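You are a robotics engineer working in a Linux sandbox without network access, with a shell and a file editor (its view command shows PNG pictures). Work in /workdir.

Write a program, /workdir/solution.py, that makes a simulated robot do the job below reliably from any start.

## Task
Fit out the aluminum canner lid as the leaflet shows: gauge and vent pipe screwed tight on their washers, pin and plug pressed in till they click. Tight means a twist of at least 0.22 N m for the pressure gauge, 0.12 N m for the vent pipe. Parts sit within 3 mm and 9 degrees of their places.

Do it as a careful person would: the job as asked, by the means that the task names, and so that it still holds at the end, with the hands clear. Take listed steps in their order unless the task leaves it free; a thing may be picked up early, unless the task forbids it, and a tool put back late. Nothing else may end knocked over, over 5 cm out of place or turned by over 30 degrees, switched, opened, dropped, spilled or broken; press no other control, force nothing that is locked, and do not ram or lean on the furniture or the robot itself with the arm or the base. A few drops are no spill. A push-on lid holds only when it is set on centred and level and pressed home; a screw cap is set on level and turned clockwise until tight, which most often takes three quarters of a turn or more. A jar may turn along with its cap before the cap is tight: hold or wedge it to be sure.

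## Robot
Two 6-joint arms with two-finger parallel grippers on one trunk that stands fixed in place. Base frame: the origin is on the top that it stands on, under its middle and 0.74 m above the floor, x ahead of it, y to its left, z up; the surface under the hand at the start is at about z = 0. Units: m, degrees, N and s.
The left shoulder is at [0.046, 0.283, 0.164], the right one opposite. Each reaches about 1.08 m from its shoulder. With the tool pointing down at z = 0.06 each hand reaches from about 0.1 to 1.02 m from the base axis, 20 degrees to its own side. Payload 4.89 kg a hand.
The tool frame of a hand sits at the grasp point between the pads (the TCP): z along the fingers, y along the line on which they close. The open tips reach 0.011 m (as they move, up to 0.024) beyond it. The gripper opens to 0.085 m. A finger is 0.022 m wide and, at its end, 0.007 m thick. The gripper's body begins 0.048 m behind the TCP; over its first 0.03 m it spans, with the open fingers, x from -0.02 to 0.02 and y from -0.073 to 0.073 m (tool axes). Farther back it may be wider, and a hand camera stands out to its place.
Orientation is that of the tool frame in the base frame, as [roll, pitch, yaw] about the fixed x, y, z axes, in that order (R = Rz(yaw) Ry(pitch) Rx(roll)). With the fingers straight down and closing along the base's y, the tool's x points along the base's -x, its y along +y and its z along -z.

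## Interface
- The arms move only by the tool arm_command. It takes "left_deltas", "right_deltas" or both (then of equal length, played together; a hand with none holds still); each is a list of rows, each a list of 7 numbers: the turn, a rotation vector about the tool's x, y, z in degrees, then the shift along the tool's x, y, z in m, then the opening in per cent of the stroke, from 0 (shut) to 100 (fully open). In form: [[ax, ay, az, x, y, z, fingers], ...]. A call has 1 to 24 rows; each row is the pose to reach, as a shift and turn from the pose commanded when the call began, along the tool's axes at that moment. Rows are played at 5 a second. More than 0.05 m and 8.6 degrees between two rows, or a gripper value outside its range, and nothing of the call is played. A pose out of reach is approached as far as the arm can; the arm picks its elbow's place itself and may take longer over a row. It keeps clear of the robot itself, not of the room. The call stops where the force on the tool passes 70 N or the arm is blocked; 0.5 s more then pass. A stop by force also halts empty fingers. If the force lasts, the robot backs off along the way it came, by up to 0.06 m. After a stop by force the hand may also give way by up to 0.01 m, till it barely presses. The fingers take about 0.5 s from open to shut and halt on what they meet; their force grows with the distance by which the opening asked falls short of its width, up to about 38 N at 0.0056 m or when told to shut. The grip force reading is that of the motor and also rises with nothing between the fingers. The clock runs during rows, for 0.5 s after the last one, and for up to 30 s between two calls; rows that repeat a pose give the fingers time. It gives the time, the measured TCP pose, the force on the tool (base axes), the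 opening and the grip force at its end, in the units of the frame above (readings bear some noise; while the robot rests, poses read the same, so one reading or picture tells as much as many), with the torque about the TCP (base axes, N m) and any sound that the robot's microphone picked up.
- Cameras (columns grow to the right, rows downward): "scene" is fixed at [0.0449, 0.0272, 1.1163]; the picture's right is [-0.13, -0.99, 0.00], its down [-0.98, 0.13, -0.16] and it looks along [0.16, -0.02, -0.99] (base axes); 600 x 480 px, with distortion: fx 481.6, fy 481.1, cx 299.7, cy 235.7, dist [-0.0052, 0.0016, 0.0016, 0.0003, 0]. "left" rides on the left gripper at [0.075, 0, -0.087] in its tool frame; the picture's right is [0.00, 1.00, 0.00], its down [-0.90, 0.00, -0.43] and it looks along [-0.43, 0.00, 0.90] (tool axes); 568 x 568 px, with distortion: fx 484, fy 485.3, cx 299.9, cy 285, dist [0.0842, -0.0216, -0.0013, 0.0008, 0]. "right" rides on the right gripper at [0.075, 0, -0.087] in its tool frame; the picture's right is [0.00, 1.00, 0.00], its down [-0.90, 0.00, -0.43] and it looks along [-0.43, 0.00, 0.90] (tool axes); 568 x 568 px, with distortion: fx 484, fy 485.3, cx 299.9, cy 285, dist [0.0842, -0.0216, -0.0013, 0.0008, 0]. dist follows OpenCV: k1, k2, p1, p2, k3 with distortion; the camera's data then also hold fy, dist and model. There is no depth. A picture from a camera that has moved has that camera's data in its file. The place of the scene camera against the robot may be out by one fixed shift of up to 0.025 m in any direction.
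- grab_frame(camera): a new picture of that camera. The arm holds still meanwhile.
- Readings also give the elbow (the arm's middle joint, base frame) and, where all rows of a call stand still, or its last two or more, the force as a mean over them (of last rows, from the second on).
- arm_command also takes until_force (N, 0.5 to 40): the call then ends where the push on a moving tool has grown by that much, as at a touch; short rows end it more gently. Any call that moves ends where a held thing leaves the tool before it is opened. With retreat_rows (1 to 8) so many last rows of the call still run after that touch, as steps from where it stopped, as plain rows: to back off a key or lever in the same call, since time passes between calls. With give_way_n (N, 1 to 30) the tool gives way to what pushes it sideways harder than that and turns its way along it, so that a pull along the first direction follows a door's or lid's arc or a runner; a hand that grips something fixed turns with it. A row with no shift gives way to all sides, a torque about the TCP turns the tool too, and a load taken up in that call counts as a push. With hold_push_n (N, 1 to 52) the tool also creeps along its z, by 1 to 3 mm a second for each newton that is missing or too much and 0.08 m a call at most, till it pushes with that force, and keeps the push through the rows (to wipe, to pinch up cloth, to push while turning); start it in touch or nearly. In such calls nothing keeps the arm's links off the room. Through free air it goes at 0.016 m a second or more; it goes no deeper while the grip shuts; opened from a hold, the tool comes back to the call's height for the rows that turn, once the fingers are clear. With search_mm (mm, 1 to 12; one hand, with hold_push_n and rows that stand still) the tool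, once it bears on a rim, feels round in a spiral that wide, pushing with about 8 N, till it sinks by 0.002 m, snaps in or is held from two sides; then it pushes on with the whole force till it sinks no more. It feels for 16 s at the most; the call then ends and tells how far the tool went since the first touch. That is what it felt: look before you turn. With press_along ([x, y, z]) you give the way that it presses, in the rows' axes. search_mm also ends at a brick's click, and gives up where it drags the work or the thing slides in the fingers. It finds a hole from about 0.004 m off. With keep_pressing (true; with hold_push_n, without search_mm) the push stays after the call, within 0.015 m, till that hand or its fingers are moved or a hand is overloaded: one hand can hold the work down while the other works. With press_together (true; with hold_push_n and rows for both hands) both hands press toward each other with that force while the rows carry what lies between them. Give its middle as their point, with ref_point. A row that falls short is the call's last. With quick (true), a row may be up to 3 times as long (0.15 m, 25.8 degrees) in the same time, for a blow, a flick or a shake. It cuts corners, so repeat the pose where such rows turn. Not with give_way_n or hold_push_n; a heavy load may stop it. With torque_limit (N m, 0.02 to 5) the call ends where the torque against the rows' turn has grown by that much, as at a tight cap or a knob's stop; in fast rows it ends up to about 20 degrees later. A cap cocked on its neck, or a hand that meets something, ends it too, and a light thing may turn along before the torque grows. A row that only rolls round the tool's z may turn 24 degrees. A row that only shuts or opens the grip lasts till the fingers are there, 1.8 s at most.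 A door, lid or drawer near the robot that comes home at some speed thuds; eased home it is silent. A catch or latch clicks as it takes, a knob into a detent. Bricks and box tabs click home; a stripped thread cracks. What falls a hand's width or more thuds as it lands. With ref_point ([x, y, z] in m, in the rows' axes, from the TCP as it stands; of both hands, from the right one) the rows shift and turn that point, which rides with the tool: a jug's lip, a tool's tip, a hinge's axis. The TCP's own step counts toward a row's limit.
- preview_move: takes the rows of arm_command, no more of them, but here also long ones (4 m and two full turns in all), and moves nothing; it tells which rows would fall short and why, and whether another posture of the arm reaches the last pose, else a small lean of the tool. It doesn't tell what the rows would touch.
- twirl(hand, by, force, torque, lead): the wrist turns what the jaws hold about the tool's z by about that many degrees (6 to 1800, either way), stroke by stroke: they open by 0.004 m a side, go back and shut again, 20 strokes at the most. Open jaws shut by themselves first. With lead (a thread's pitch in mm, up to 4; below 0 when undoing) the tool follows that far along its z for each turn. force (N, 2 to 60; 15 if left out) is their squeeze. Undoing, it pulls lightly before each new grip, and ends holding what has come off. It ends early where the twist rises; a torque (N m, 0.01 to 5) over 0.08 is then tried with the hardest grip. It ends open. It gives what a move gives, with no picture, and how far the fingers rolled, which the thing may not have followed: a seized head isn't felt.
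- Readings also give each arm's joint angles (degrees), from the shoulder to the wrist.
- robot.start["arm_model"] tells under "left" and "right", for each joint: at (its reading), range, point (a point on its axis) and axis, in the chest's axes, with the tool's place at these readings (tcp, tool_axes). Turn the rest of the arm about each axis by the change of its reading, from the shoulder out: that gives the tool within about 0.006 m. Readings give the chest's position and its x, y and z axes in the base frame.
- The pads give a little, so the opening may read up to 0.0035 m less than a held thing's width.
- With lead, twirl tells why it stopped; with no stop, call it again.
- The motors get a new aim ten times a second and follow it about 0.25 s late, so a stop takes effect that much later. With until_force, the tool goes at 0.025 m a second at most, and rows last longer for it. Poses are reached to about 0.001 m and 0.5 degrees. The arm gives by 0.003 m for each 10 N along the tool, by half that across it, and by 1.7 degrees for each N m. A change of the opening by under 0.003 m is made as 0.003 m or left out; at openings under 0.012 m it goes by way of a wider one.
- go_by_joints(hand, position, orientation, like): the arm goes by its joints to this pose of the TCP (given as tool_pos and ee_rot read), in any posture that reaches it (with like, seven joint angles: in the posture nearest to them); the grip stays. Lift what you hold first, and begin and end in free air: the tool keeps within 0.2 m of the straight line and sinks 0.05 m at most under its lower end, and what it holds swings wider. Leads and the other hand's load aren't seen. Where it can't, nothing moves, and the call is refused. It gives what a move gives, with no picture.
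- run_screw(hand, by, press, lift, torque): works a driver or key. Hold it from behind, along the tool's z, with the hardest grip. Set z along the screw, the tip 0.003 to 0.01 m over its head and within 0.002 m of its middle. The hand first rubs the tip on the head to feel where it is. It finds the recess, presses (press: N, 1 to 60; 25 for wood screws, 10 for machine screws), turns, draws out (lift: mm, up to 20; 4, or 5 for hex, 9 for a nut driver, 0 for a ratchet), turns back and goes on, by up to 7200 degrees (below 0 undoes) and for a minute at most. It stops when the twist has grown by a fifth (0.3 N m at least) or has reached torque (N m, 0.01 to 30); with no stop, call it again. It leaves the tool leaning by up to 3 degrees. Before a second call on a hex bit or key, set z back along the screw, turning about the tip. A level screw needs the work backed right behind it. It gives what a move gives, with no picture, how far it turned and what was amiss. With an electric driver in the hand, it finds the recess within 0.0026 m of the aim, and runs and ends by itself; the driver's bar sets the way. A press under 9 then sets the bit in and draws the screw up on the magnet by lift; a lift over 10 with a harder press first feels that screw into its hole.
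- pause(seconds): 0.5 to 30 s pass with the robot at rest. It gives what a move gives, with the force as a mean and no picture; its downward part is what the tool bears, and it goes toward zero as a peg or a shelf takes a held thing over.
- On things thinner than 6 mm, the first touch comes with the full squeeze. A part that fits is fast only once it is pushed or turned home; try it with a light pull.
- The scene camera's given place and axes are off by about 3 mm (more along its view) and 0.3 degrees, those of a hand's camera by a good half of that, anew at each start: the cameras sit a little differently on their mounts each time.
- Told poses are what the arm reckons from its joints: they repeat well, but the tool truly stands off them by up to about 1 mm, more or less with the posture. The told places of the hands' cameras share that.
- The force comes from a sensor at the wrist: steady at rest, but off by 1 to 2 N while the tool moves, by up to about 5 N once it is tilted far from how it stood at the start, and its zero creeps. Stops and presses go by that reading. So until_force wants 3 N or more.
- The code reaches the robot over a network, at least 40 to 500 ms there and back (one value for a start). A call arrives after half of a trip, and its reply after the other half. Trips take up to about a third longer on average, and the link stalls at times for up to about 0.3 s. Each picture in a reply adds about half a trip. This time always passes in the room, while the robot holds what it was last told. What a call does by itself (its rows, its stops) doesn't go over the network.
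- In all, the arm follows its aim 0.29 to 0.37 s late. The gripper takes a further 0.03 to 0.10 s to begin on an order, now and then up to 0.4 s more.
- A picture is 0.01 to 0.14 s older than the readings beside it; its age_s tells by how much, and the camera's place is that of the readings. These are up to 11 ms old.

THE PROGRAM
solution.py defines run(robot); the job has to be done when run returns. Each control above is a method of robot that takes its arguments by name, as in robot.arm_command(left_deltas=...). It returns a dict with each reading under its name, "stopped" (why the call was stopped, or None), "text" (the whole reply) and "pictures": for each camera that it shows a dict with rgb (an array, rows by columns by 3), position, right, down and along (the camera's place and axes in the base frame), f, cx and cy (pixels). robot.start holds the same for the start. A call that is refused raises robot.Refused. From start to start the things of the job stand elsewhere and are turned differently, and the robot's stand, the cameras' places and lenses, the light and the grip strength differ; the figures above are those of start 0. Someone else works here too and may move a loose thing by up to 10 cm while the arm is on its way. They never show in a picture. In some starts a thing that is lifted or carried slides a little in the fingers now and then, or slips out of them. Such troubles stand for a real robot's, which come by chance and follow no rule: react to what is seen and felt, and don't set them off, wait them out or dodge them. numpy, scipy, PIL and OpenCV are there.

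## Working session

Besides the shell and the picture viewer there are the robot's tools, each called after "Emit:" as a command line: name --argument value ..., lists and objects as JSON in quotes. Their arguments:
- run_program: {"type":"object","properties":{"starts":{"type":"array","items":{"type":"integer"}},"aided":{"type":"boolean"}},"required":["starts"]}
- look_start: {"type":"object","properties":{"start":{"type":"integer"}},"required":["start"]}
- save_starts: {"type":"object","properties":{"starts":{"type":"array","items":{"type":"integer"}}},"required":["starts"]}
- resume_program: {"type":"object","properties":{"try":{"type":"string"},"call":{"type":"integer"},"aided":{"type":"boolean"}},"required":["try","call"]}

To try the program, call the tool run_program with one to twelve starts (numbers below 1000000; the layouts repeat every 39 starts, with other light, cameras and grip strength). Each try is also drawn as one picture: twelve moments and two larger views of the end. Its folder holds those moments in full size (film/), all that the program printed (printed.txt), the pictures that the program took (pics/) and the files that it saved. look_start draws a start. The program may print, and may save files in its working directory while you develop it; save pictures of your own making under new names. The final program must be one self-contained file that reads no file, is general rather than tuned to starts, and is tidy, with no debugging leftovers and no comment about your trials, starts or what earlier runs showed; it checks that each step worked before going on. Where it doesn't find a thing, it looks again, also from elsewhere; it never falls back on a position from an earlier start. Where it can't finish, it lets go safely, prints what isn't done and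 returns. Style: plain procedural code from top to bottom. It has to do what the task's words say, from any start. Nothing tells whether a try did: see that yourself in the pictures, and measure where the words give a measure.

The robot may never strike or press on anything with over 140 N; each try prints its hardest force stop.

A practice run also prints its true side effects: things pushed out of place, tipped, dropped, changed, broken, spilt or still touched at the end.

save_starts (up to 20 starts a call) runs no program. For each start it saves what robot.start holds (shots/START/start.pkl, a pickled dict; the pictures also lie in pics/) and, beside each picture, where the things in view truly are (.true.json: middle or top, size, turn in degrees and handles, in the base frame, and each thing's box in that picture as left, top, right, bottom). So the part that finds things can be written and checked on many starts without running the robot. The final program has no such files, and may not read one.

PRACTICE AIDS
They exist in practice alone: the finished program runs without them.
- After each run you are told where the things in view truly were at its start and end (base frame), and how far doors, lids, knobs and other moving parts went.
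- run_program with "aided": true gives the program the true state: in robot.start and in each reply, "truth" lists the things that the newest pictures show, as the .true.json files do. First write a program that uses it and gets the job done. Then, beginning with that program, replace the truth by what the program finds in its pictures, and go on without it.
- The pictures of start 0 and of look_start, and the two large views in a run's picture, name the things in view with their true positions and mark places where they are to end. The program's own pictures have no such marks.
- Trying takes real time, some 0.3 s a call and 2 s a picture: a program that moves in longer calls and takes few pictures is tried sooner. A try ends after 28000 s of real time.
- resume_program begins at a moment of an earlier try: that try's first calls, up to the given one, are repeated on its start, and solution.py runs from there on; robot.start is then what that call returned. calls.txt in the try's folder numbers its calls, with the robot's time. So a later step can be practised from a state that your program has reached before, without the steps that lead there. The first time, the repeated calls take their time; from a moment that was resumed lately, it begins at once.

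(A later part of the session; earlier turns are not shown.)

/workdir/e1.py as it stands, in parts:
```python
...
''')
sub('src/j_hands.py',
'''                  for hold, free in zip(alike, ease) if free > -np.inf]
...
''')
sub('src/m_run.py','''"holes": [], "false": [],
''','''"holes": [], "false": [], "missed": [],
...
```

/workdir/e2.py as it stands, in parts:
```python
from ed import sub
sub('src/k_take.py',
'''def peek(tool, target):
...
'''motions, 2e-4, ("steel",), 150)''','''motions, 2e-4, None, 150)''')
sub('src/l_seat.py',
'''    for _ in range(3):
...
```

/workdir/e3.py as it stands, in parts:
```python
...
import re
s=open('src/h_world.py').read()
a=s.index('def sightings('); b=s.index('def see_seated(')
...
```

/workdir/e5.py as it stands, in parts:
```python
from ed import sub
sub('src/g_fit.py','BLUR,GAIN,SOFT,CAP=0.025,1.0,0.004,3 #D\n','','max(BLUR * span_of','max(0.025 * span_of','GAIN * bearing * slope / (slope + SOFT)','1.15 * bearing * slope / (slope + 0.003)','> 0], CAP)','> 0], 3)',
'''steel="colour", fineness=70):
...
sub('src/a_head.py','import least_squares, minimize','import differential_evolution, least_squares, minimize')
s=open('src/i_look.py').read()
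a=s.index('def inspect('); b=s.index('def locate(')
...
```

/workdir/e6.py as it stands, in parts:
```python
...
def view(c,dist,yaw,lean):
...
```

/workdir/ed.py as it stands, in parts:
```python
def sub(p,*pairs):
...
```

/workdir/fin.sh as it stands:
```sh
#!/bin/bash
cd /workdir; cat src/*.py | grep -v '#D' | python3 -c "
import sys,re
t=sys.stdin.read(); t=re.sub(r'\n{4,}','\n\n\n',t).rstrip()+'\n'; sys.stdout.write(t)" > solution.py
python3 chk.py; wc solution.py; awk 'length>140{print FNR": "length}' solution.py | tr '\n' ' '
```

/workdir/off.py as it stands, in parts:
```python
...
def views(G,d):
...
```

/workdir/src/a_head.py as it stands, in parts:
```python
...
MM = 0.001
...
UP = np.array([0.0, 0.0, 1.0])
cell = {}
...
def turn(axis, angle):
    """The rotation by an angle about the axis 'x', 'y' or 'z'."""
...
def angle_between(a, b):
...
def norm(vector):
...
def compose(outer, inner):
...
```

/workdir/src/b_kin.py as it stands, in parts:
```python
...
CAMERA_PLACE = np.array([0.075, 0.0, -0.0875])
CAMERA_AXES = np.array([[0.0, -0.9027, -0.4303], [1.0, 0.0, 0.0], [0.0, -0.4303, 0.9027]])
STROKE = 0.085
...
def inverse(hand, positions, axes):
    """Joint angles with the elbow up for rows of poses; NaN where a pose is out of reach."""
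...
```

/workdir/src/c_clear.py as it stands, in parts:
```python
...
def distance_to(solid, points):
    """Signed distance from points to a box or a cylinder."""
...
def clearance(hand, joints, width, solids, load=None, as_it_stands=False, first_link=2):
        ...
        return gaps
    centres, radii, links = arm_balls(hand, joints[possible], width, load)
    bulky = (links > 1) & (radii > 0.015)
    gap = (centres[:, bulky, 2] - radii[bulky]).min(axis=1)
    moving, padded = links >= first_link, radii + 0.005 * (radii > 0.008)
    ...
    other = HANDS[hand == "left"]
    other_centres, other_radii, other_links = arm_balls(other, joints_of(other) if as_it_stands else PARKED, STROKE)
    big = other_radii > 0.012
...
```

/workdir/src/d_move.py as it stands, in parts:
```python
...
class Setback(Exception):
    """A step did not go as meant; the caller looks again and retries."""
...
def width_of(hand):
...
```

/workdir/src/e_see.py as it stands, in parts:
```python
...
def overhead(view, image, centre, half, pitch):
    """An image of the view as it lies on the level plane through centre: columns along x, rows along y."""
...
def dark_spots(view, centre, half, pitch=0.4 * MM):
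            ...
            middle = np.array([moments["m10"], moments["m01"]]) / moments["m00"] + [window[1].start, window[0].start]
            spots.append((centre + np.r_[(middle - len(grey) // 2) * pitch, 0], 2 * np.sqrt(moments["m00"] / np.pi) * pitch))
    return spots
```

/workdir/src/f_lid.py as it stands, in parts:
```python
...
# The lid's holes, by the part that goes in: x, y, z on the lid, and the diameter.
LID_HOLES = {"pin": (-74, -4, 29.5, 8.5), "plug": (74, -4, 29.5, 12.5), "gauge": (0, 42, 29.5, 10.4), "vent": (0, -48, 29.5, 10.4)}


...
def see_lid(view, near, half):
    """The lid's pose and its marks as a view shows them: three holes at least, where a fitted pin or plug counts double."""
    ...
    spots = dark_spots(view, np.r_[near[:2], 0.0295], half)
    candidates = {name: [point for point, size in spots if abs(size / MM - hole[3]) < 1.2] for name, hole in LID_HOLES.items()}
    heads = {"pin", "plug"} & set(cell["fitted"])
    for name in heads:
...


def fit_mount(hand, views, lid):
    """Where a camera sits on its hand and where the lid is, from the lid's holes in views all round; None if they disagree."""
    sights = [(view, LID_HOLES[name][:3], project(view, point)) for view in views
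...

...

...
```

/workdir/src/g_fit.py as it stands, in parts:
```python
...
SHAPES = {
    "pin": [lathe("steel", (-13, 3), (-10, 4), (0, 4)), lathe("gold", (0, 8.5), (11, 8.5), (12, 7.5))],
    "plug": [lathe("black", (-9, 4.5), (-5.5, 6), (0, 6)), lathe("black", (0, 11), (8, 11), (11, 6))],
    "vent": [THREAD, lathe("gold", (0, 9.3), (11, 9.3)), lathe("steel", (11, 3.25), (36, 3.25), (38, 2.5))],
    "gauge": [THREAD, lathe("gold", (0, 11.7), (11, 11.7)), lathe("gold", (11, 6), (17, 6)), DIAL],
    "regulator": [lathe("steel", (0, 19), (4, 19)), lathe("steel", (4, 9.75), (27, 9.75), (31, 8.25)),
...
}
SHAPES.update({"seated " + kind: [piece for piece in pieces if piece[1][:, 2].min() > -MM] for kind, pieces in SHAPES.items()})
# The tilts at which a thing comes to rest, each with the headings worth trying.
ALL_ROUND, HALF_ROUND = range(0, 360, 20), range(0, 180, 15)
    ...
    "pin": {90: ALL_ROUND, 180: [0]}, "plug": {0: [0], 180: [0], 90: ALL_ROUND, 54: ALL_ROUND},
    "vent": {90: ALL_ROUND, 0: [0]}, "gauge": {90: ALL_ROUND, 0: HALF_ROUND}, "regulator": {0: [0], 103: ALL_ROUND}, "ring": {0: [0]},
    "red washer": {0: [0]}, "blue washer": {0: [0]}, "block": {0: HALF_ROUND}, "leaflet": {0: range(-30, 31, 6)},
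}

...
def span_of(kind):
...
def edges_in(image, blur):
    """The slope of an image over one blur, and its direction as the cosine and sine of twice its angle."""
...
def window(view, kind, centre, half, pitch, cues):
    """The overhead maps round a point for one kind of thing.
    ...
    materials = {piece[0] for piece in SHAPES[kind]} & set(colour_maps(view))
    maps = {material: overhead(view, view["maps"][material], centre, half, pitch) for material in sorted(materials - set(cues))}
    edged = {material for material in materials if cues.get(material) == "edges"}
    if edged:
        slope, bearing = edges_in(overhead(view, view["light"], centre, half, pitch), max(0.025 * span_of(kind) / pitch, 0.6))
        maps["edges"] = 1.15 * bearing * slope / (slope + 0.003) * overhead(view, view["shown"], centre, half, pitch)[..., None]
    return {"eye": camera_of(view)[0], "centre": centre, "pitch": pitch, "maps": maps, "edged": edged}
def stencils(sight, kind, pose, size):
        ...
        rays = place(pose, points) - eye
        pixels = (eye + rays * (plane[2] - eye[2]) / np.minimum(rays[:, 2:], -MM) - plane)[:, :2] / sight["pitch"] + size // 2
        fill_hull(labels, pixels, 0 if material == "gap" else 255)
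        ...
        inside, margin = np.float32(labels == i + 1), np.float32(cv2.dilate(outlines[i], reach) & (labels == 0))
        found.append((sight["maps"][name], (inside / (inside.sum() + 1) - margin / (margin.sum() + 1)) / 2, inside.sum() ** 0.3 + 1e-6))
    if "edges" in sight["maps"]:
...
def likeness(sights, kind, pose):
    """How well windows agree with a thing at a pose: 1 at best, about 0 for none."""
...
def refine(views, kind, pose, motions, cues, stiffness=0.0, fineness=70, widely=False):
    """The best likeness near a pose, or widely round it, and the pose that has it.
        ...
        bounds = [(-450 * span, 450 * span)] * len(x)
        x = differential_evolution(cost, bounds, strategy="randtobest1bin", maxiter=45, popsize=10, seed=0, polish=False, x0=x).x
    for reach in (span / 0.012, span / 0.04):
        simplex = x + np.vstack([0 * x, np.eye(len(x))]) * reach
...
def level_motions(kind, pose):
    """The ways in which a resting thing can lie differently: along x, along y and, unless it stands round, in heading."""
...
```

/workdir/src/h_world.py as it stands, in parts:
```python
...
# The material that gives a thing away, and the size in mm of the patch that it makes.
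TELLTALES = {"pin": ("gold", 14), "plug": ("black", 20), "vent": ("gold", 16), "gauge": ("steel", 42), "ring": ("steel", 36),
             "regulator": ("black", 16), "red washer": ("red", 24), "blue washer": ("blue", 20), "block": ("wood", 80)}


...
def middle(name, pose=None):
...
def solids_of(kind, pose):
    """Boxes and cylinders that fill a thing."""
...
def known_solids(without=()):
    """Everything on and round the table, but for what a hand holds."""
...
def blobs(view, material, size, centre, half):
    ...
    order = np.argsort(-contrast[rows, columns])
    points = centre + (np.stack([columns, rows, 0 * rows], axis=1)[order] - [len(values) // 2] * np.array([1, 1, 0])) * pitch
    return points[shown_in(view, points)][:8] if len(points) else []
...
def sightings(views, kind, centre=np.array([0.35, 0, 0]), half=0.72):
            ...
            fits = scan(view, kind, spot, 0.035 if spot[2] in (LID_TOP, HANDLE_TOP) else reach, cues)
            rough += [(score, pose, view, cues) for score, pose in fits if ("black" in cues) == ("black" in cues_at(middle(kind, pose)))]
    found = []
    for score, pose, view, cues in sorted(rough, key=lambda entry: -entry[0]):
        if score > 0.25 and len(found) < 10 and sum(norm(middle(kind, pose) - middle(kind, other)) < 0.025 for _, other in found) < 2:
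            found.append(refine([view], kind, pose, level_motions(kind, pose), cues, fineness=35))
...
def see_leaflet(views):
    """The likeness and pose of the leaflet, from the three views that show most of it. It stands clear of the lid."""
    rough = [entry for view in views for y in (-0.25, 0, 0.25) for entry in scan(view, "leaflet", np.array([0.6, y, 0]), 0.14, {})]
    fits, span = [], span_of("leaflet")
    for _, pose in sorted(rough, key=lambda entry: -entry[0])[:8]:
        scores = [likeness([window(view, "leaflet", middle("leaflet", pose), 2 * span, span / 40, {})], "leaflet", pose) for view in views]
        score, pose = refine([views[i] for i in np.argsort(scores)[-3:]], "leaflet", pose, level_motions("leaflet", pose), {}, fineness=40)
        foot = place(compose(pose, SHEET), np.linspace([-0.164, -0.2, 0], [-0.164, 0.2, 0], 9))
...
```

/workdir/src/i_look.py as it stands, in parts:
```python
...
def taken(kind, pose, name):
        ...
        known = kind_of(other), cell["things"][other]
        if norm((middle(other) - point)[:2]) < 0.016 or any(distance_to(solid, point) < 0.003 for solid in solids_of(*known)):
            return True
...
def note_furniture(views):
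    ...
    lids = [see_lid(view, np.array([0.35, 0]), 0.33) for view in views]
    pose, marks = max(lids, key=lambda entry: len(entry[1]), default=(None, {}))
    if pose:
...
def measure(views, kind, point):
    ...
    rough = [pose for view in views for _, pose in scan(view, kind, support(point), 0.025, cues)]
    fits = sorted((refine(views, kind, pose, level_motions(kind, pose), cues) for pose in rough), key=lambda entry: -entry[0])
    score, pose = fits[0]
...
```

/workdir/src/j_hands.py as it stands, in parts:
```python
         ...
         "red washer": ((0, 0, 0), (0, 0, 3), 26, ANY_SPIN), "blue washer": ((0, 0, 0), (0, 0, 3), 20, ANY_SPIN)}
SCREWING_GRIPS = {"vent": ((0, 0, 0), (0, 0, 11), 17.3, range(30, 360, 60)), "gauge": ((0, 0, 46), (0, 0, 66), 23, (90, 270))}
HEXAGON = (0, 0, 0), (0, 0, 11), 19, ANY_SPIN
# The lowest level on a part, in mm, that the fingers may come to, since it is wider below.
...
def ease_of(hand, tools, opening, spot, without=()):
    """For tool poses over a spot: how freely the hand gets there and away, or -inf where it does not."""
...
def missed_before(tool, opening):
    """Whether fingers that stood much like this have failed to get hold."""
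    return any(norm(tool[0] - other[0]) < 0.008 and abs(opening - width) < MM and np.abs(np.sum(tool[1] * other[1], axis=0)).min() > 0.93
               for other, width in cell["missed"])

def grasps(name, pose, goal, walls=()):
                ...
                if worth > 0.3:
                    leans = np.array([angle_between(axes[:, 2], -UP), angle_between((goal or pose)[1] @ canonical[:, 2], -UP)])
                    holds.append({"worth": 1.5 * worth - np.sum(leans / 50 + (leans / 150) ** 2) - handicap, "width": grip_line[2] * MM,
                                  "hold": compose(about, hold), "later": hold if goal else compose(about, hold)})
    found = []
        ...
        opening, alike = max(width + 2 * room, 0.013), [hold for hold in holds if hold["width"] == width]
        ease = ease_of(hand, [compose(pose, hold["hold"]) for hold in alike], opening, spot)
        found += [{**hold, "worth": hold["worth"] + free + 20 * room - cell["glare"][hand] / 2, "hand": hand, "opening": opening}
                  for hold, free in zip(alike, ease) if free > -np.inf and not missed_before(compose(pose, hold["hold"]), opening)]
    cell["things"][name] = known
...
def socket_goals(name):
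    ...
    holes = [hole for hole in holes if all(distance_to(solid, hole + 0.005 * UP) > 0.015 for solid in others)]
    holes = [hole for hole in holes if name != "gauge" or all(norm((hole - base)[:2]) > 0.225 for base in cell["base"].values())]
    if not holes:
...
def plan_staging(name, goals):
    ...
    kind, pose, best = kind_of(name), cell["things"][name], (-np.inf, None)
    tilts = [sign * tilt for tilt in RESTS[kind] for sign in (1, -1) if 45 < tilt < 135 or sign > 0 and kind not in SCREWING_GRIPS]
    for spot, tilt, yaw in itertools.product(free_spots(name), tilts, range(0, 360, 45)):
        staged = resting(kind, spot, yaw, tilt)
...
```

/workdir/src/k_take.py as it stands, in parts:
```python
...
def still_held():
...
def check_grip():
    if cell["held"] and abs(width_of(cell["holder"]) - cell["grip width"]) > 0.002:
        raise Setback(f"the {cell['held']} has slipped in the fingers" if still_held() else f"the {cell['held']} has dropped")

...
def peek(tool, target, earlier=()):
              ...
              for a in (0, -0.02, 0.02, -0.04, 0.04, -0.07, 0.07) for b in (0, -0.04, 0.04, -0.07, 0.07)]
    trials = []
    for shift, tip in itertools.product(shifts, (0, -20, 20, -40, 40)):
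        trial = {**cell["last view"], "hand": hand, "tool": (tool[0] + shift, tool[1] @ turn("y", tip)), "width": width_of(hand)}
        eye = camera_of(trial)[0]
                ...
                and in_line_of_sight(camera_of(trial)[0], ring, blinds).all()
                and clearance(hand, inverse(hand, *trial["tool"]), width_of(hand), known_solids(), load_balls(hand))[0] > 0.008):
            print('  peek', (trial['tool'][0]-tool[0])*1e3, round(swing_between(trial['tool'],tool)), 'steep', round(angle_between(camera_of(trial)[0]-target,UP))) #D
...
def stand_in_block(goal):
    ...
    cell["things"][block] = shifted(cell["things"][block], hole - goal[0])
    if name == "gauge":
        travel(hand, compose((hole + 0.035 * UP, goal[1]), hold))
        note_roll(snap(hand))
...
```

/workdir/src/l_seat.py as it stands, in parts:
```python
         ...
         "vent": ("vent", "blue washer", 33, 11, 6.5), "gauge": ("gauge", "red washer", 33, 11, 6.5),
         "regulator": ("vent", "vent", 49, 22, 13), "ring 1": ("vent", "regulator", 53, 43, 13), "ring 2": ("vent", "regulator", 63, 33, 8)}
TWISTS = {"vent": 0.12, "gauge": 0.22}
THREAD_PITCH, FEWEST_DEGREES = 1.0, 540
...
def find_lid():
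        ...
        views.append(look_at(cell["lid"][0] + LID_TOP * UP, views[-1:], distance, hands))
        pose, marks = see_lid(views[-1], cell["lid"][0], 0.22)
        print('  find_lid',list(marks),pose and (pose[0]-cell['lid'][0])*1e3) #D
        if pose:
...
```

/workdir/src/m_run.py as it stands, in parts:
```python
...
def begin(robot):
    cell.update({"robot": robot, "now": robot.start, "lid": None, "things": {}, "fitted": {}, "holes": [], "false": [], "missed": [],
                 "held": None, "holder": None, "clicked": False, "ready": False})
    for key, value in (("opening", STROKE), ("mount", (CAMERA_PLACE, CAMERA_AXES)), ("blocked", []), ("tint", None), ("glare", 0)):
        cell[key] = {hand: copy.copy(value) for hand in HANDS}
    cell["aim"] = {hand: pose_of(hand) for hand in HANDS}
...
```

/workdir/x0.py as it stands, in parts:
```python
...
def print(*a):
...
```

```bash
cd /workdir && cp -r src old/src_041pre && python3 - <<'E'
from ed import sub
sub('src/c_clear.py','other_centres, other_radii, other_links =','other_centres, other_radii, _ =')
sub('src/e_see.py',
'''            spots.append((centre + np.r_[(middle - len(grey) // 2) * pitch, 0], 2 * np.sqrt(moments["m00"] / np.pi) * pitch))''',
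'''            diameter = 2 * np.sqrt(moments["m00"] / np.pi) * pitch
            spots.append((centre + np.r_[(middle - len(grey) // 2) * pitch, 0], diameter))''')
sub('src/f_lid.py',
'''(74, -4, 29.5, 12.5), "gauge"''','''(74, -4, 29.5, 12.5),
             "gauge"''',
'''abs(size / MM - hole[3]) < 1.2] for name''','''abs(size / MM - hole[3]) < 1.2]
                  for name''',
'''"""Where a camera sits on its hand and where the lid is, from the lid's holes in views all round; None if they disagree."""''',
'''"""The poses of a camera on its hand and of the lid, from its holes in views all round; None if they disagree."""''')
sub('src/g_fit.py',
'''> -MM] for kind, pieces in SHAPES.items()})''','''> -MM]
               for kind, pieces in SHAPES.items()})''',
'''"gauge": {90: ALL_ROUND, 0: HALF_ROUND}, "regulator": {0: [0], 103: ALL_ROUND}, "ring": {0: [0]},
    "red washer": {0: [0]}, "blue washer": {0: [0]}, "block": {0: HALF_ROUND}, "leaflet": {0: range(-30, 31, 6)},''',
'''"gauge": {90: ALL_ROUND, 0: HALF_ROUND}, "regulator": {0: [0], 103: ALL_ROUND},
    "ring": {0: [0]}, "red washer": {0: [0]}, "blue washer": {0: [0]},
    "block": {0: HALF_ROUND}, "leaflet": {0: range(-30, 31, 6)},''',
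'''centre, half, pitch) for material in sorted(materials - set(cues))}''','''centre, half, pitch)
            for material in sorted(materials - set(cues))}''',
'''        slope, bearing = edges_in(overhead(view, view["light"], centre, half, pitch), max(0.025 * span_of(kind) / pitch, 0.6))
        maps["edges"] = 1.15 * bearing * slope / (slope + 0.003) * overhead(view, view["shown"], centre, half, pitch)[..., None]''',
'''        light, shown = (overhead(view, view[key], centre, half, pitch) for key in ("light", "shown"))
        slope, bearing = edges_in(light, max(0.025 * span_of(kind) / pitch, 0.6))
        maps["edges"] = 1.15 * bearing * slope / (slope + 0.003) * shown[..., None]''',
'''        pixels = (eye + rays * (plane[2] - eye[2]) / np.minimum(rays[:, 2:], -MM) - plane)[:, :2] / sight["pitch"] + size // 2''',
'''        on_plane = eye + rays * (plane[2] - eye[2]) / np.minimum(rays[:, 2:], -MM)
        pixels = (on_plane - plane)[:, :2] / sight["pitch"] + size // 2''',
'''        found.append((sight["maps"][name], (inside / (inside.sum() + 1) - margin / (margin.sum() + 1)) / 2, inside.sum() ** 0.3 + 1e-6))''',
'''        stencil = (inside / (inside.sum() + 1) - margin / (margin.sum() + 1)) / 2
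        found.append((sight["maps"][name], stencil, inside.sum() ** 0.3 + 1e-6))''',
'''maxiter=45, popsize=10, seed=0, polish=False, x0=x).x''','''maxiter=45, popsize=10,
                                   seed=0, polish=False, x0=x).x''')
sub('src/h_world.py',
'''"gauge": ("steel", 42), "ring": ("steel", 36),
             "regulator": ("black", 16), "red washer": ("red", 24), "blue washer": ("blue", 20), "block": ("wood", 80)}''',
'''"gauge": ("steel", 42),
             "ring": ("steel", 36), "regulator": ("black", 16), "red washer": ("red", 24), "blue washer": ("blue", 20),
             "block": ("wood", 80)}''',
'''    points = centre + (np.stack([columns, rows, 0 * rows], axis=1)[order] - [len(values) // 2] * np.array([1, 1, 0])) * pitch''',
'''    points = centre + np.stack([columns - len(values) // 2, rows - len(values) // 2, 0 * rows], axis=1)[order] * pitch''',
'''for score, pose in fits if ("black" in cues)''','''for score, pose in fits
                      if ("black" in cues)''',
'''        if score > 0.25 and len(found) < 10 and sum(norm(middle(kind, pose) - middle(kind, other)) < 0.025 for _, other in found) < 2:''',
'''        repeats = sum(norm(middle(kind, pose) - middle(kind, other)) < 0.025 for _, other in found)
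        if score > 0.25 and len(found) < 10 and repeats < 2:''',
'''for y in (-0.25, 0, 0.25) for entry in scan''','''for y in (-0.25, 0, 0.25)
             for entry in scan''',
'''        scores = [likeness([window(view, "leaflet", middle("leaflet", pose), 2 * span, span / 40, {})], "leaflet", pose) for view in views]
        score, pose = refine([views[i] for i in np.argsort(scores)[-3:]], "leaflet", pose, level_motions("leaflet", pose), {}, fineness=40)''',
'''        sights = [window(view, "leaflet", middle("leaflet", pose), 2 * span, span / 40, {}) for view in views]
        best = [views[i] for i in np.argsort([likeness([sight], "leaflet", pose) for sight in sights])[-3:]]
        score, pose = refine(best, "leaflet", pose, level_motions("leaflet", pose), {}, fineness=40)''')
sub('src/i_look.py',
'''        if norm((middle(other) - point)[:2]) < 0.016 or any(distance_to(solid, point) < 0.003 for solid in solids_of(*known)):''',
'''        touching = any(distance_to(solid, point) < 0.003 for solid in solids_of(*known))
        if touching or norm((middle(other) - point)[:2]) < 0.016:''',
'''    fits = sorted((refine(views, kind, pose, level_motions(kind, pose), cues) for pose in rough), key=lambda entry: -entry[0])''',
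'''    fits = [refine(views, kind, pose, level_motions(kind, pose), cues) for pose in rough]
    fits.sort(key=lambda entry: -entry[0])''',
'''    pose, marks = max(lids, key=lambda entry: len(entry[1]), default=(None, {}))''',
'''    pose, _ = max(lids, key=lambda entry: len(entry[1]), default=(None, {}))''')
sub('src/j_hands.py',
'''range(30, 360, 60)), "gauge"''','''range(30, 360, 60)),
                  "gauge"''',
'''abs(opening - width) < MM and np.abs(np.sum(tool[1] * other[1], axis=0)).min() > 0.93
               for other''','''abs(opening - width) < MM
               and np.abs(np.sum(tool[1] * other[1], axis=0)).min() > 0.93 for other''',
'''                    leans = np.array([angle_between(axes[:, 2], -UP), angle_between((goal or pose)[1] @ canonical[:, 2], -UP)])
                    holds.append({"worth": 1.5 * worth - np.sum(leans / 50 + (leans / 150) ** 2) - handicap, "width": grip_line[2] * MM,
                                  "hold": compose(about, hold), "later": hold if goal else compose(about, hold)})''',
'''                    leans = np.array([angle_between(way[:, 2], -UP) for way in (axes, (goal or pose)[1] @ canonical)])
                    holds.append({"worth": 1.5 * worth - np.sum(leans / 50 + (leans / 150) ** 2) - handicap,
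                                  "width": grip_line[2] * MM, "hold": compose(about, hold),
                                  "later": hold if goal else compose(about, hold)})''',
'''        ease = ease_of(hand, [compose(pose, hold["hold"]) for hold in alike], opening, spot)
        found += [{**hold, "worth": hold["worth"] + free + 20 * room - cell["glare"][hand] / 2, "hand": hand, "opening": opening}
                  for hold, free in zip(alike, ease) if free > -np.inf and not missed_before(compose(pose, hold["hold"]), opening)]''',
'''        tools = [compose(pose, hold["hold"]) for hold in alike]
        eases = ease_of(hand, tools, opening, spot) + 20 * room - cell["glare"][hand] / 2
        found += [{**hold, "worth": hold["worth"] + ease, "hand": hand, "opening": opening}
                  for hold, tool, ease in zip(alike, tools, eases) if ease > -np.inf and not missed_before(tool, opening)]''',
'''    holes = [hole for hole in holes if name != "gauge" or all(norm((hole - base)[:2]) > 0.225 for base in cell["base"].values())]''',
'''    if name == "gauge":
        holes = [hole for hole in holes if all(norm((hole - base)[:2]) > 0.225 for base in cell["base"].values())]''',
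'''for sign in (1, -1) if 45 < tilt''','''for sign in (1, -1)
             if 45 < tilt''')
sub('src/k_take.py',
'''        raise Setback(f"the {cell['held']} has slipped in the fingers" if still_held() else f"the {cell['held']} has dropped")''',
'''        raise Setback(f"the {cell['held']} has " + ("slipped in the fingers" if still_held() else "dropped"))''',
'''    trials = []
    for shift, tip in''','''    trials, width = [], width_of(hand)
    for shift, tip in''',
'''tool[1] @ turn("y", tip)), "width": width_of(hand)}''','''tool[1] @ turn("y", tip)), "width": width}''',
'''inverse(hand, *trial["tool"]), width_of(hand), known_solids()''','''inverse(hand, *trial["tool"]), width, known_solids()''')
sub('src/l_seat.py',
'''"regulator": ("vent", "vent", 49, 22, 13), "ring 1"''','''"regulator": ("vent", "vent", 49, 22, 13),
         "ring 1"''',
'''        pose, marks = see_lid(views[-1], cell["lid"][0], 0.22)
        print('  find_lid',list(marks),pose''','''        pose, _ = see_lid(views[-1], cell["lid"][0], 0.22)
        print('  find_lid',list(_),pose''')
sub('src/m_run.py',
'''"holes": [], "false": [], "missed": [],
                 "held": None''','''"holes": [],
                 "false": [], "missed": [], "held": None''',
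'''    for key, value in (("opening", STROKE), ("mount", (CAMERA_PLACE, CAMERA_AXES)), ("blocked", []), ("tint", None), ("glare", 0)):
''','''    for key, value in {"opening": STROKE, "mount": (CAMERA_PLACE, CAMERA_AXES), "blocked": [], "tint": 0, "glare": 0}.items():
''')
E
./fin.sh | tail -3; echo; python3 t57.py 040_start133 left | cut -c1-80 | head -5; cat pe.py | head -30
```

```text
unused local value begin
unused: ['run']
 1983 12516 96570 solution.py

tint [ 0.29  0.   -0.23]
blue washer          [0.68 0.6  0.   0.   0.8  0.84 0.79]
gauge                [0.75 0.48 0.78 0.  ]
pin                  [0.75 0.71 0.87 0.86 0.86 0.85 0.81]
plug                 [0.78 0.69 0.   0.84]
import off,numpy as np,sys,pickle,time
G=off.load(); globals().update({k:v for k,v in G.items() if not k.startswith('__')})
DB=pickle.load(open('db.pkl','rb')); INV={v:k for k,v in off.NAMES.items()}
def setup(s):
    st=pickle.load(open(f'shots/{s}/start.pkl','rb'))
    class R: start=st
    begin(R); nr=0; T=cell['things']
    for t in DB[s]:
        c=np.array(t['centre']); n=t['name']
        if n=='aluminum lid': cell['lid']=level_pose(c[0],c[1],t['yaw'])
        elif n=='leaflet': T['leaflet']=level_pose(c[0],c[1],t['yaw']+90)
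        elif n=='fitting block':
            T['block 1']=level_pose(c[0],c[1],t['yaw']+90); cell['holes']=[('block 1',np.array([x,0,BLOCK_TOP]),0.0115) for x in HX]
        elif n=='washer block': T['block 2']=level_pose(c[0],c[1],t['yaw']+90)
    for t in DB[s]:
        c=np.array(t['centre']); k=INV.get(t['name'])
        if k:
            n=k
            if k=='ring': nr+=1; n=f'ring {nr}'
            tilt=min(RESTS[k],key=lambda a:abs(a-t['tilt'])); z=t['foot_top_z'][0] if 'washer' in k else 0
            T[n]=resting(k,np.r_[c[:2],z],t['yaw']-90*(k=='pin'),tilt)
    note_bars(); cell['last view']={'rgb':np.ones((568,568,3),np.float32),'matrix':np.array([[484,0,290.],[0,484,285],[0,0,1]])}
HX=(-0.009,0.051)
def lean(t): return round(angle_between(t[1][:,2],-UP))
def plan(name):
    pose=cell['things'][name]; threaded=name in SCREWING_GRIPS
    if threaded and pose[1][2,2]>0.98:
        p=plan_transfer(name,pose,seat_goals(name),screwing=True)
        if p: return 'up'
    goals=socket_goals(name) if threaded else seat_goals(name)
```

Emit:
run_program --starts '[400,401,402,403,404,405,406,407,408,409,410,411]' --aided false

```text
start 400: the program ran to its end; ended at 1270 s after 604 calls; force stops 0; side effects: none; picture: runs/045_start400/film.png
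truly, at the start (base frame, m): aluminum lid middle [0.292, -0.146, 0.016], turned 10.0 degrees; red washer middle [0.404, -0.393, 0.028], turned -93.0 degrees; blue washer middle [0.352, -0.39, 0.028], turned -93.0 degrees; weight regulator middle [0.458, -0.496, 0.024], turned 59.0 degrees; weight ring middle [0.522, 0.129, 0.005], turned 126.0 degrees; weight ring middle [0.21, 0.079, 0.005], turned -4.0 degrees; pressure gauge middle [0.373, 0.213, 0.012], turned -179.0 degrees; vent pipe middle [0.555, 0.05, 0.009], turned 74.0 degrees; lock pin middle [0.19, 0.178, 0.009], turned 83.0 degrees; safety plug middle [0.379, -0.495, 0.01], turned 34.0 degrees; leaflet middle [0.676, -0.198, 0.133], turned -94.0 degrees; washer block middle [0.352, -0.39, 0.013], turned -93.0 degrees; fitting block middle [0.34, 0.1, 0.009], turned -90.0 degrees
truly, at the end (base frame, m): aluminum lid middle [0.291, -0.145, 0.016], turned 10.0 degrees; red washer middle [0.283, -0.104, 0.031], turned -31.0 degrees; weight regulator middle [0.299, -0.193, 0.072], turned 114.0 degrees; weight ring middle [0.299, -0.193, 0.068], turned 85.0 degrees; weight ring middle [0.299, -0.193, 0.058], turned -34.0 degrees; pressure gauge middle [0.283, -0.104, 0.063], turned 8.0 degrees; lock pin middle [0.219, -0.162, 0.03], turned 114.0 degrees; safety plug middle [0.364, -0.136, 0.032], turned 90.0 degrees
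Setback with the blue washer: the blue washer has dropped.
Setback with the ring 1: the ring 1 has dropped.
The lid is fitted out.

start 401: the program ran to its end; ended at 1335 s after 609 calls; force stops 0; side effects: none; picture: runs/045_start401/film.png
truly, at the start (base frame, m): aluminum lid middle [0.402, -0.04, 0.016], turned -79.0 degrees; red washer middle [0.402, -0.28, 0.028], turned -82.0 degrees; blue washer middle [0.35, -0.287, 0.028], turned -82.0 degrees; weight regulator middle [0.237, -0.379, 0.024], turned 109.0 degrees; weight ring middle [0.205, 0.332, 0.005], turned 109.0 degrees; weight ring middle [0.448, 0.303, 0.005], turned 163.0 degrees; pressure gauge middle [0.163, 0.218, 0.012], turned 149.0 degrees; vent pipe middle [0.369, 0.28, 0.009], turned -128.0 degrees; lock pin middle [0.137, 0.134, 0.009], turned 43.0 degrees; safety plug middle [0.345, -0.392, 0.01], turned -143.0 degrees; leaflet middle [0.697, -0.099, 0.133], turned -90.0 degrees; washer block middle [0.35, -0.287, 0.013], turned -82.0 degrees
truly, at the end (base frame, m): aluminum lid middle [0.401, -0.04, 0.016], turned -79.0 degrees; red washer middle [0.442, -0.033, 0.031], turned -140.0 degrees; blue washer middle [0.354, -0.05, 0.031], turned -120.0 degrees; weight regulator middle [0.354, -0.05, 0.072], turned 150.0 degrees; weight ring middle [0.354, -0.05, 0.068], turned 56.0 degrees; weight ring middle [0.354, -0.051, 0.058], turned 121.0 degrees; pressure gauge middle [0.442, -0.032, 0.063], turned -81.0 degrees; vent pipe middle [0.354, -0.049, 0.046], turned -151.0 degrees; lock pin middle [0.383, 0.032, 0.03], turned 54.0 degrees; safety plug middle [0.411, -0.114, 0.031], turned -132.0 degrees
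Setback with the red washer: the red washer has dropped.
Setback with the gauge: the gauge is no longer where it was.
Setback with the regulator: the regulator has dropped.
The lid is fitted out.

start 402: the program ran to its end; ended at 1360 s after 665 calls; force stops 0; side effects: none; picture: runs/045_start402/film.png
truly, at the start (base frame, m): aluminum lid middle [0.278, 0.006, 0.016], turned -2.0 degrees; red washer middle [0.442, -0.201, 0.028], turned -80.0 degrees; blue washer middle [0.39, -0.21, 0.028], turned -80.0 degrees; weight regulator middle [0.248, -0.318, 0.024], turned -144.0 degrees; weight ring middle [0.289, 0.217, 0.005], turned 79.0 degrees; weight ring middle [0.398, 0.449, 0.005], turned -36.0 degrees; pressure gauge middle [0.595, 0.274, 0.012], turned -148.0 degrees; vent pipe middle [0.23, 0.449, 0.009], turned -119.0 degrees; lock pin middle [0.221, 0.203, 0.009], turned 173.0 degrees; safety plug middle [0.206, -0.212, 0.01], turned -156.0 degrees; leaflet middle [0.669, -0.025, 0.133], turned -93.0 degrees; washer block middle [0.39, -0.21, 0.013], turned -80.0 degrees; fitting block middle [0.34, 0.3, 0.009], turned -90.0 degrees
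truly, at the end (base frame, m): aluminum lid middle [0.277, 0.005, 0.016], turned -2.0 degrees; red washer middle [0.278, 0.047, 0.031], turned -50.0 degrees; weight regulator middle [0.275, -0.043, 0.072], turned -130.0 degrees; weight ring middle [0.275, -0.043, 0.068], turned 59.0 degrees; weight ring middle [0.275, -0.043, 0.058], turned -113.0 degrees; pressure gauge middle [0.278, 0.047, 0.063], turned -3.0 degrees; safety plug middle [0.351, -0.001, 0.031], turned -144.0 degrees
Setback with the pin: the pin has dropped.
Setback with the gauge: the gauge does not go in.
The lid is fitted out.

start 403: the program ran to its end; ended at 1475 s after 709 calls; force stops 0; side effects: none; picture: runs/045_start403/film.png
truly, at the start (base frame, m): aluminum lid middle [0.324, -0.086, 0.016], turned -84.0 degrees; red washer middle [0.371, -0.312, 0.028], turned -90.0 degrees; blue washer middle [0.319, -0.313, 0.028], turned -90.0 degrees; weight regulator middle [0.281, -0.461, 0.024], turned -33.0 degrees; weight ring middle [0.357, 0.34, 0.005], turned 89.0 degrees; weight ring middle [0.329, 0.278, 0.005], turned 116.0 degrees; vent pipe middle [0.105, 0.011, 0.009], turned -4.0 degrees; lock pin middle [0.193, 0.261, 0.009], turned -22.0 degrees; safety plug middle [0.133, -0.177, 0.01], turned -170.0 degrees; leaflet middle [0.627, -0.002, 0.133], turned -90.0 degrees; fitting block middle [0.29, 0.15, 0.009], turned -90.0 degrees
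truly, at the end (base frame, m): aluminum lid middle [0.321, -0.086, 0.016], turned -85.0 degrees; red washer middle [0.363, -0.082, 0.031], turned -107.0 degrees; weight regulator middle [0.274, -0.091, 0.072], turned 2.0 degrees; weight ring middle [0.274, -0.091, 0.068], turned 34.0 degrees; weight ring middle [0.274, -0.091, 0.058], turned 86.0 degrees; pressure gauge middle [0.363, -0.082, 0.063], turned -86.0 degrees; lock pin middle [0.31, -0.013, 0.03], turned 64.0 degrees; safety plug middle [0.324, -0.16, 0.032], turned -151.0 degrees
Setback with the blue washer: the blue washer has dropped.
Setback with the gauge: the gauge does not go in.
The lid is fitted out.

start 404: the program ran to its end; ended at 1344 s after 554 calls; force stops 0; side effects: none; picture: runs/045_start404/film.png
truly, at the start (base frame, m): aluminum lid middle [0.356, -0.046, 0.016], turned -81.0 degrees; red washer middle [0.403, -0.34, 0.028], turned -105.0 degrees; blue washer middle [0.353, -0.326, 0.028], turned -105.0 degrees; weight regulator middle [0.159, -0.135, 0.024], turned -99.0 degrees; weight ring middle [0.343, 0.342, 0.005], turned 49.0 degrees; weight ring middle [0.294, 0.414, 0.005], turned 73.0 degrees; pressure gauge middle [0.462, 0.187, 0.041], turned -111.0 degrees; vent pipe middle [0.19, 0.37, 0.009], turned -134.0 degrees; lock pin middle [0.248, 0.317, 0.009], turned 86.0 degrees; safety plug middle [0.16, -0.324, 0.01], turned 29.0 degrees; leaflet middle [0.64, -0.136, 0.133], turned -89.0 degrees; washer block middle [0.353, -0.326, 0.013], turned -105.0 degrees
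truly, at the end (base frame, m): aluminum lid middle [0.355, -0.047, 0.016], turned -81.0 degrees; red washer middle [0.397, -0.04, 0.031], turned -50.0 degrees; blue washer middle [0.308, -0.054, 0.031], turned -124.0 degrees; weight regulator middle [0.307, -0.054, 0.072], turned -93.0 degrees; weight ring middle [0.307, -0.054, 0.058], turned 28.0 degrees; weight ring middle [0.307, -0.054, 0.068], turned 55.0 degrees; pressure gauge middle [0.396, -0.04, 0.063], turned -83.0 degrees; vent pipe middle [0.308, -0.054, 0.046], turned -93.0 degrees; lock pin middle [0.34, 0.026, 0.03], turned 114.0 degrees; safety plug middle [0.363, -0.12, 0.032], turned -30.0 degrees
Setback with the ring 2: the ring 2 has dropped.
The lid is fitted out.

start 405: the program ran to its end; ended at 1199 s after 489 calls; force stops 0; side effects: none; picture: runs/045_start405/film.png
truly, at the start (base frame, m): aluminum lid middle [0.387, 0.082, 0.016], turned -92.0 degrees; red washer middle [0.335, -0.159, 0.028], turned -59.0 degrees; blue washer middle [0.291, -0.186, 0.028], turned -59.0 degrees; weight regulator middle [0.512, -0.144, 0.024], turned -74.0 degrees; weight ring middle [0.18, 0.35, 0.005], turned 71.0 degrees; weight ring middle [0.315, 0.51, 0.005], turned -36.0 degrees; pressure gauge middle [0.434, 0.408, 0.012], turned -53.0 degrees; vent pipe middle [0.254, 0.418, 0.009], turned -26.0 degrees; lock pin middle [0.195, 0.237, 0.009], turned 96.0 degrees; safety plug middle [0.191, 0.002, 0.01], turned 162.0 degrees; leaflet middle [0.678, -0.08, 0.133], turned -97.0 degrees; washer block middle [0.291, -0.186, 0.013], turned -59.0 degrees; fitting block middle [0.34, 0.3, 0.009], turned -90.0 degrees
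truly, at the end (base frame, m): aluminum lid middle [0.386, 0.083, 0.016], turned -91.0 degrees; red washer middle [0.427, 0.082, 0.031], turned -103.0 degrees; weight regulator middle [0.338, 0.084, 0.072], turned -46.0 degrees; weight ring middle [0.339, 0.084, 0.058], turned 9.0 degrees; weight ring middle [0.339, 0.084, 0.068], turned -113.0 degrees; pressure gauge middle [0.427, 0.082, 0.063], turned -94.0 degrees; lock pin middle [0.383, 0.157, 0.03], turned 28.0 degrees; safety plug middle [0.38, 0.009, 0.031], turned 145.0 degrees
The lid is fitted out.

start 406: the program ran to its end; ended at 1243 s after 555 calls; force stops 0; side effects: none; picture: runs/045_start406/film.png
truly, at the start (base frame, m): aluminum lid middle [0.302, 0.049, 0.016], turned -81.0 degrees; red washer middle [0.24, -0.221, 0.028], turned -91.0 degrees; blue washer middle [0.188, -0.22, 0.028], turned -91.0 degrees; weight regulator middle [0.288, -0.3, 0.024], turned -82.0 degrees; weight ring middle [0.065, 0.275, 0.005], turned -88.0 degrees; pressure gauge middle [0.412, 0.296, 0.012], turned -62.0 degrees; vent pipe middle [0.049, 0.113, 0.009], turned 19.0 degrees; lock pin middle [0.34, 0.379, 0.009], turned 52.0 degrees; safety plug middle [0.083, 0.049, 0.01], turned -31.0 degrees; leaflet middle [0.595, 0.081, 0.133], turned -85.0 degrees; fitting block middle [0.24, 0.3, 0.009], turned -90.0 degrees
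truly, at the end (base frame, m): aluminum lid middle [0.301, 0.049, 0.016], turned -81.0 degrees; weight regulator middle [0.254, 0.041, 0.072], turned -73.0 degrees; weight ring middle [0.254, 0.041, 0.068], turned 156.0 degrees; weight ring middle [0.254, 0.041, 0.058], turned 175.0 degrees; pressure gauge middle [0.342, 0.056, 0.063], turned -80.0 degrees; lock pin middle [0.285, 0.121, 0.031], turned 52.0 degrees; safety plug middle [0.309, -0.025, 0.032], turned -1.0 degrees
Setback with the plug: the fingers missed the plug.
The lid is fitted out.

start 407: the program ran to its end; ended at 1312 s after 529 calls; force stops 0; side effects: none; picture: runs/045_start407/film.png
truly, at the start (base frame, m): aluminum lid middle [0.278, -0.11, 0.016], turned -178.0 degrees; red washer middle [0.371, -0.364, 0.028], turned -90.0 degrees; blue washer middle [0.319, -0.363, 0.028], turned -90.0 degrees; weight regulator middle [0.38, -0.479, 0.024], turned -42.0 degrees; weight ring middle [0.461, 0.256, 0.005], turned -11.0 degrees; pressure gauge middle [0.112, 0.277, 0.017], turned 51.0 degrees; vent pipe middle [0.515, 0.094, 0.009], turned 5.0 degrees; lock pin middle [0.362, 0.278, 0.009], turned 54.0 degrees; safety plug middle [0.22, -0.283, 0.01], turned -50.0 degrees; leaflet middle [0.591, -0.18, 0.133], turned -86.0 degrees; washer block middle [0.319, -0.363, 0.013], turned -90.0 degrees
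truly, at the end (base frame, m): aluminum lid middle [0.276, -0.11, 0.016], turned -177.0 degrees; weight ring middle [0.275, -0.062, 0.068], turned -149.0 degrees
Setback with the ring 2: the ring 2 has dropped.
The lid is fitted out.

start 408: the program ran to its end; ended at 1127 s after 505 calls; force stops 0; side effects: none; picture: runs/045_start408/film.png
truly, at the start (base frame, m): aluminum lid middle [0.38, -0.046, 0.016], turned -93.0 degrees; red washer middle [0.472, -0.318, 0.028], turned -93.0 degrees; blue washer middle [0.42, -0.315, 0.028], turned -93.0 degrees; weight ring middle [0.544, 0.223, 0.005], turned -158.0 degrees; weight ring middle [0.414, 0.295, 0.005], turned 12.0 degrees; pressure gauge middle [0.212, 0.386, 0.012], turned -84.0 degrees; vent pipe middle [0.25, 0.309, 0.009], turned 148.0 degrees; lock pin middle [0.312, 0.287, 0.009], turned -85.0 degrees; safety plug middle [0.151, -0.177, 0.01], turned 178.0 degrees; leaflet middle [0.686, -0.047, 0.133], turned -95.0 degrees; washer block middle [0.42, -0.315, 0.013], turned -93.0 degrees; fitting block middle [0.34, 0.2, 0.009], turned -90.0 degrees
truly, at the end (base frame, m): aluminum lid middle [0.379, -0.046, 0.016], turned -93.0 degrees; red washer middle [0.421, -0.048, 0.031], turned -65.0 degrees; weight regulator middle [0.332, -0.043, 0.072], turned -112.0 degrees; weight ring middle [0.331, -0.043, 0.068], turned 169.0 degrees; weight ring middle [0.332, -0.044, 0.058], turned -35.0 degrees; pressure gauge middle [0.421, -0.048, 0.063], turned -92.0 degrees; lock pin middle [0.379, 0.028, 0.03], turned 98.0 degrees; safety plug middle [0.372, -0.12, 0.031], turned -154.0 degrees
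The lid is fitted out.

start 409: the program ran to its end; ended at 1149 s after 521 calls; force stops 0; side effects: none; picture: runs/045_start409/film.png
truly, at the start (base frame, m): aluminum lid middle [0.36, -0.072, 0.016], turned -93.0 degrees; red washer middle [0.461, -0.307, 0.028], turned -73.0 degrees; blue washer middle [0.411, -0.322, 0.028], turned -73.0 degrees; weight regulator middle [0.145, -0.092, 0.024], turned -62.0 degrees; weight ring middle [0.182, 0.194, 0.005], turned -63.0 degrees; weight ring middle [0.357, 0.318, 0.005], turned -81.0 degrees; pressure gauge middle [0.137, 0.088, 0.012], turned -20.0 degrees; vent pipe middle [0.282, 0.283, 0.009], turned 147.0 degrees; lock pin middle [0.413, 0.355, 0.009], turned 77.0 degrees; safety plug middle [0.116, -0.148, 0.01], turned 78.0 degrees; washer block middle [0.411, -0.322, 0.013], turned -73.0 degrees; leaflet middle [0.701, 0.022, 0.133], turned -86.0 degrees
truly, at the end (base frame, m): aluminum lid middle [0.358, -0.072, 0.016], turned -92.0 degrees; red washer middle [0.4, -0.074, 0.031], turned -44.0 degrees; blue washer middle [0.309, -0.069, 0.031], turned -120.0 degrees; weight regulator middle [0.309, -0.069, 0.072], turned -60.0 degrees; weight ring middle [0.309, -0.069, 0.058], turned -82.0 degrees; weight ring middle [0.309, -0.07, 0.068], turned -99.0 degrees; pressure gauge middle [0.399, -0.074, 0.063], turned -93.0 degrees; vent pipe middle [0.31, -0.07, 0.046], turned -149.0 degrees; lock pin middle [0.357, 0.002, 0.03], turned 42.0 degrees; safety plug middle [0.35, -0.146, 0.031], turned 106.0 degrees
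The lid is fitted out.

start 410: the program ran to its end; ended at 1221 s after 502 calls; force stops 0; side effects: none; picture: runs/045_start410/film.png
truly, at the start (base frame, m): aluminum lid middle [0.291, -0.119, 0.016], turned -176.0 degrees; red washer middle [0.315, -0.339, 0.028], turned -72.0 degrees; blue washer middle [0.265, -0.355, 0.028], turned -72.0 degrees; weight regulator middle [0.301, -0.473, 0.024], turned -119.0 degrees; weight ring middle [0.441, 0.267, 0.005], turned -133.0 degrees; weight ring middle [0.489, 0.085, 0.005], turned -40.0 degrees; pressure gauge middle [0.203, 0.248, 0.012], turned -55.0 degrees; vent pipe middle [0.367, 0.28, 0.009], turned -38.0 degrees; lock pin middle [0.209, 0.351, 0.009], turned -177.0 degrees; safety plug middle [0.202, -0.466, 0.01], turned -24.0 degrees; leaflet middle [0.598, -0.196, 0.133], turned -89.0 degrees
truly, at the end (base frame, m): aluminum lid middle [0.288, -0.119, 0.016], turned -176.0 degrees; red washer middle [0.291, -0.161, 0.031], turned -128.0 degrees; weight regulator middle [0.286, -0.071, 0.072], turned -40.0 degrees; weight ring middle [0.286, -0.071, 0.058], turned 171.0 degrees; weight ring middle [0.286, -0.071, 0.068], turned -66.0 degrees; pressure gauge middle [0.291, -0.161, 0.063], turned -179.0 degrees; lock pin middle [0.362, -0.11, 0.03], turned 77.0 degrees; safety plug middle [0.214, -0.12, 0.031], turned 69.0 degrees
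The lid is fitted out.

start 411: the program ran to its end; ended at 1416 s after 554 calls; force stops 0; side effects: none; picture: runs/045_start411/film.png
truly, at the start (base frame, m): aluminum lid middle [0.376, -0.154, 0.016], turned -94.0 degrees; red washer middle [0.471, -0.397, 0.028], turned -96.0 degrees; blue washer middle [0.419, -0.392, 0.028], turned -96.0 degrees; weight regulator middle [0.384, -0.479, 0.024], turned -62.0 degrees; weight ring middle [0.076, -0.069, 0.005], turned -131.0 degrees; weight ring middle [0.429, 0.234, 0.005], turned -109.0 degrees; pressure gauge middle [0.326, 0.189, 0.012], turned -178.0 degrees; vent pipe middle [0.171, 0.04, 0.009], turned 55.0 degrees; lock pin middle [0.176, 0.169, 0.009], turned -178.0 degrees; safety plug middle [0.16, -0.177, 0.01], turned 159.0 degrees; washer block middle [0.419, -0.392, 0.013], turned -96.0 degrees; leaflet middle [0.676, -0.203, 0.133], turned -86.0 degrees; fitting block middle [0.34, 0.1, 0.009], turned -90.0 degrees
truly, at the end (base frame, m): aluminum lid middle [0.375, -0.154, 0.016], turned -94.0 degrees; blue washer middle [0.327, -0.151, 0.031], turned -48.0 degrees; weight regulator middle [0.327, -0.151, 0.072], turned -5.0 degrees; weight ring middle [0.327, -0.151, 0.068], turned -167.0 degrees; weight ring middle [0.328, -0.151, 0.058], turned -143.0 degrees; pressure gauge middle [0.417, -0.157, 0.063], turned -101.0 degrees; lock pin middle [0.377, -0.08, 0.031], turned 70.0 degrees; safety plug middle [0.366, -0.228, 0.031], turned -176.0 degrees
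Setback with the ring 2: the fingers missed the ring 2.
The lid is fitted out.
```

```bash
cd /workdir && cp solution.py old/solution_045.py && ls runs | tail -15 && ls runs/045_start407/pics | tail -12 && cat runs/045_start407/printed.txt | tail -20
```

```text
040_start140
040_start146
040_start149
045_start400
045_start401
045_start402
045_start403
045_start404
045_start405
045_start406
045_start407
045_start408
045_start409
045_start410
045_start411
558_right.json
558_right.png
560_right.json
560_right.png
562_right.json
562_right.png
569_right.json
569_right.png
578_right.json
578_right.png
580_right.json
580_right.png
Setback with the ring 2: the ring 2 has dropped.
The lid is fitted out.
```

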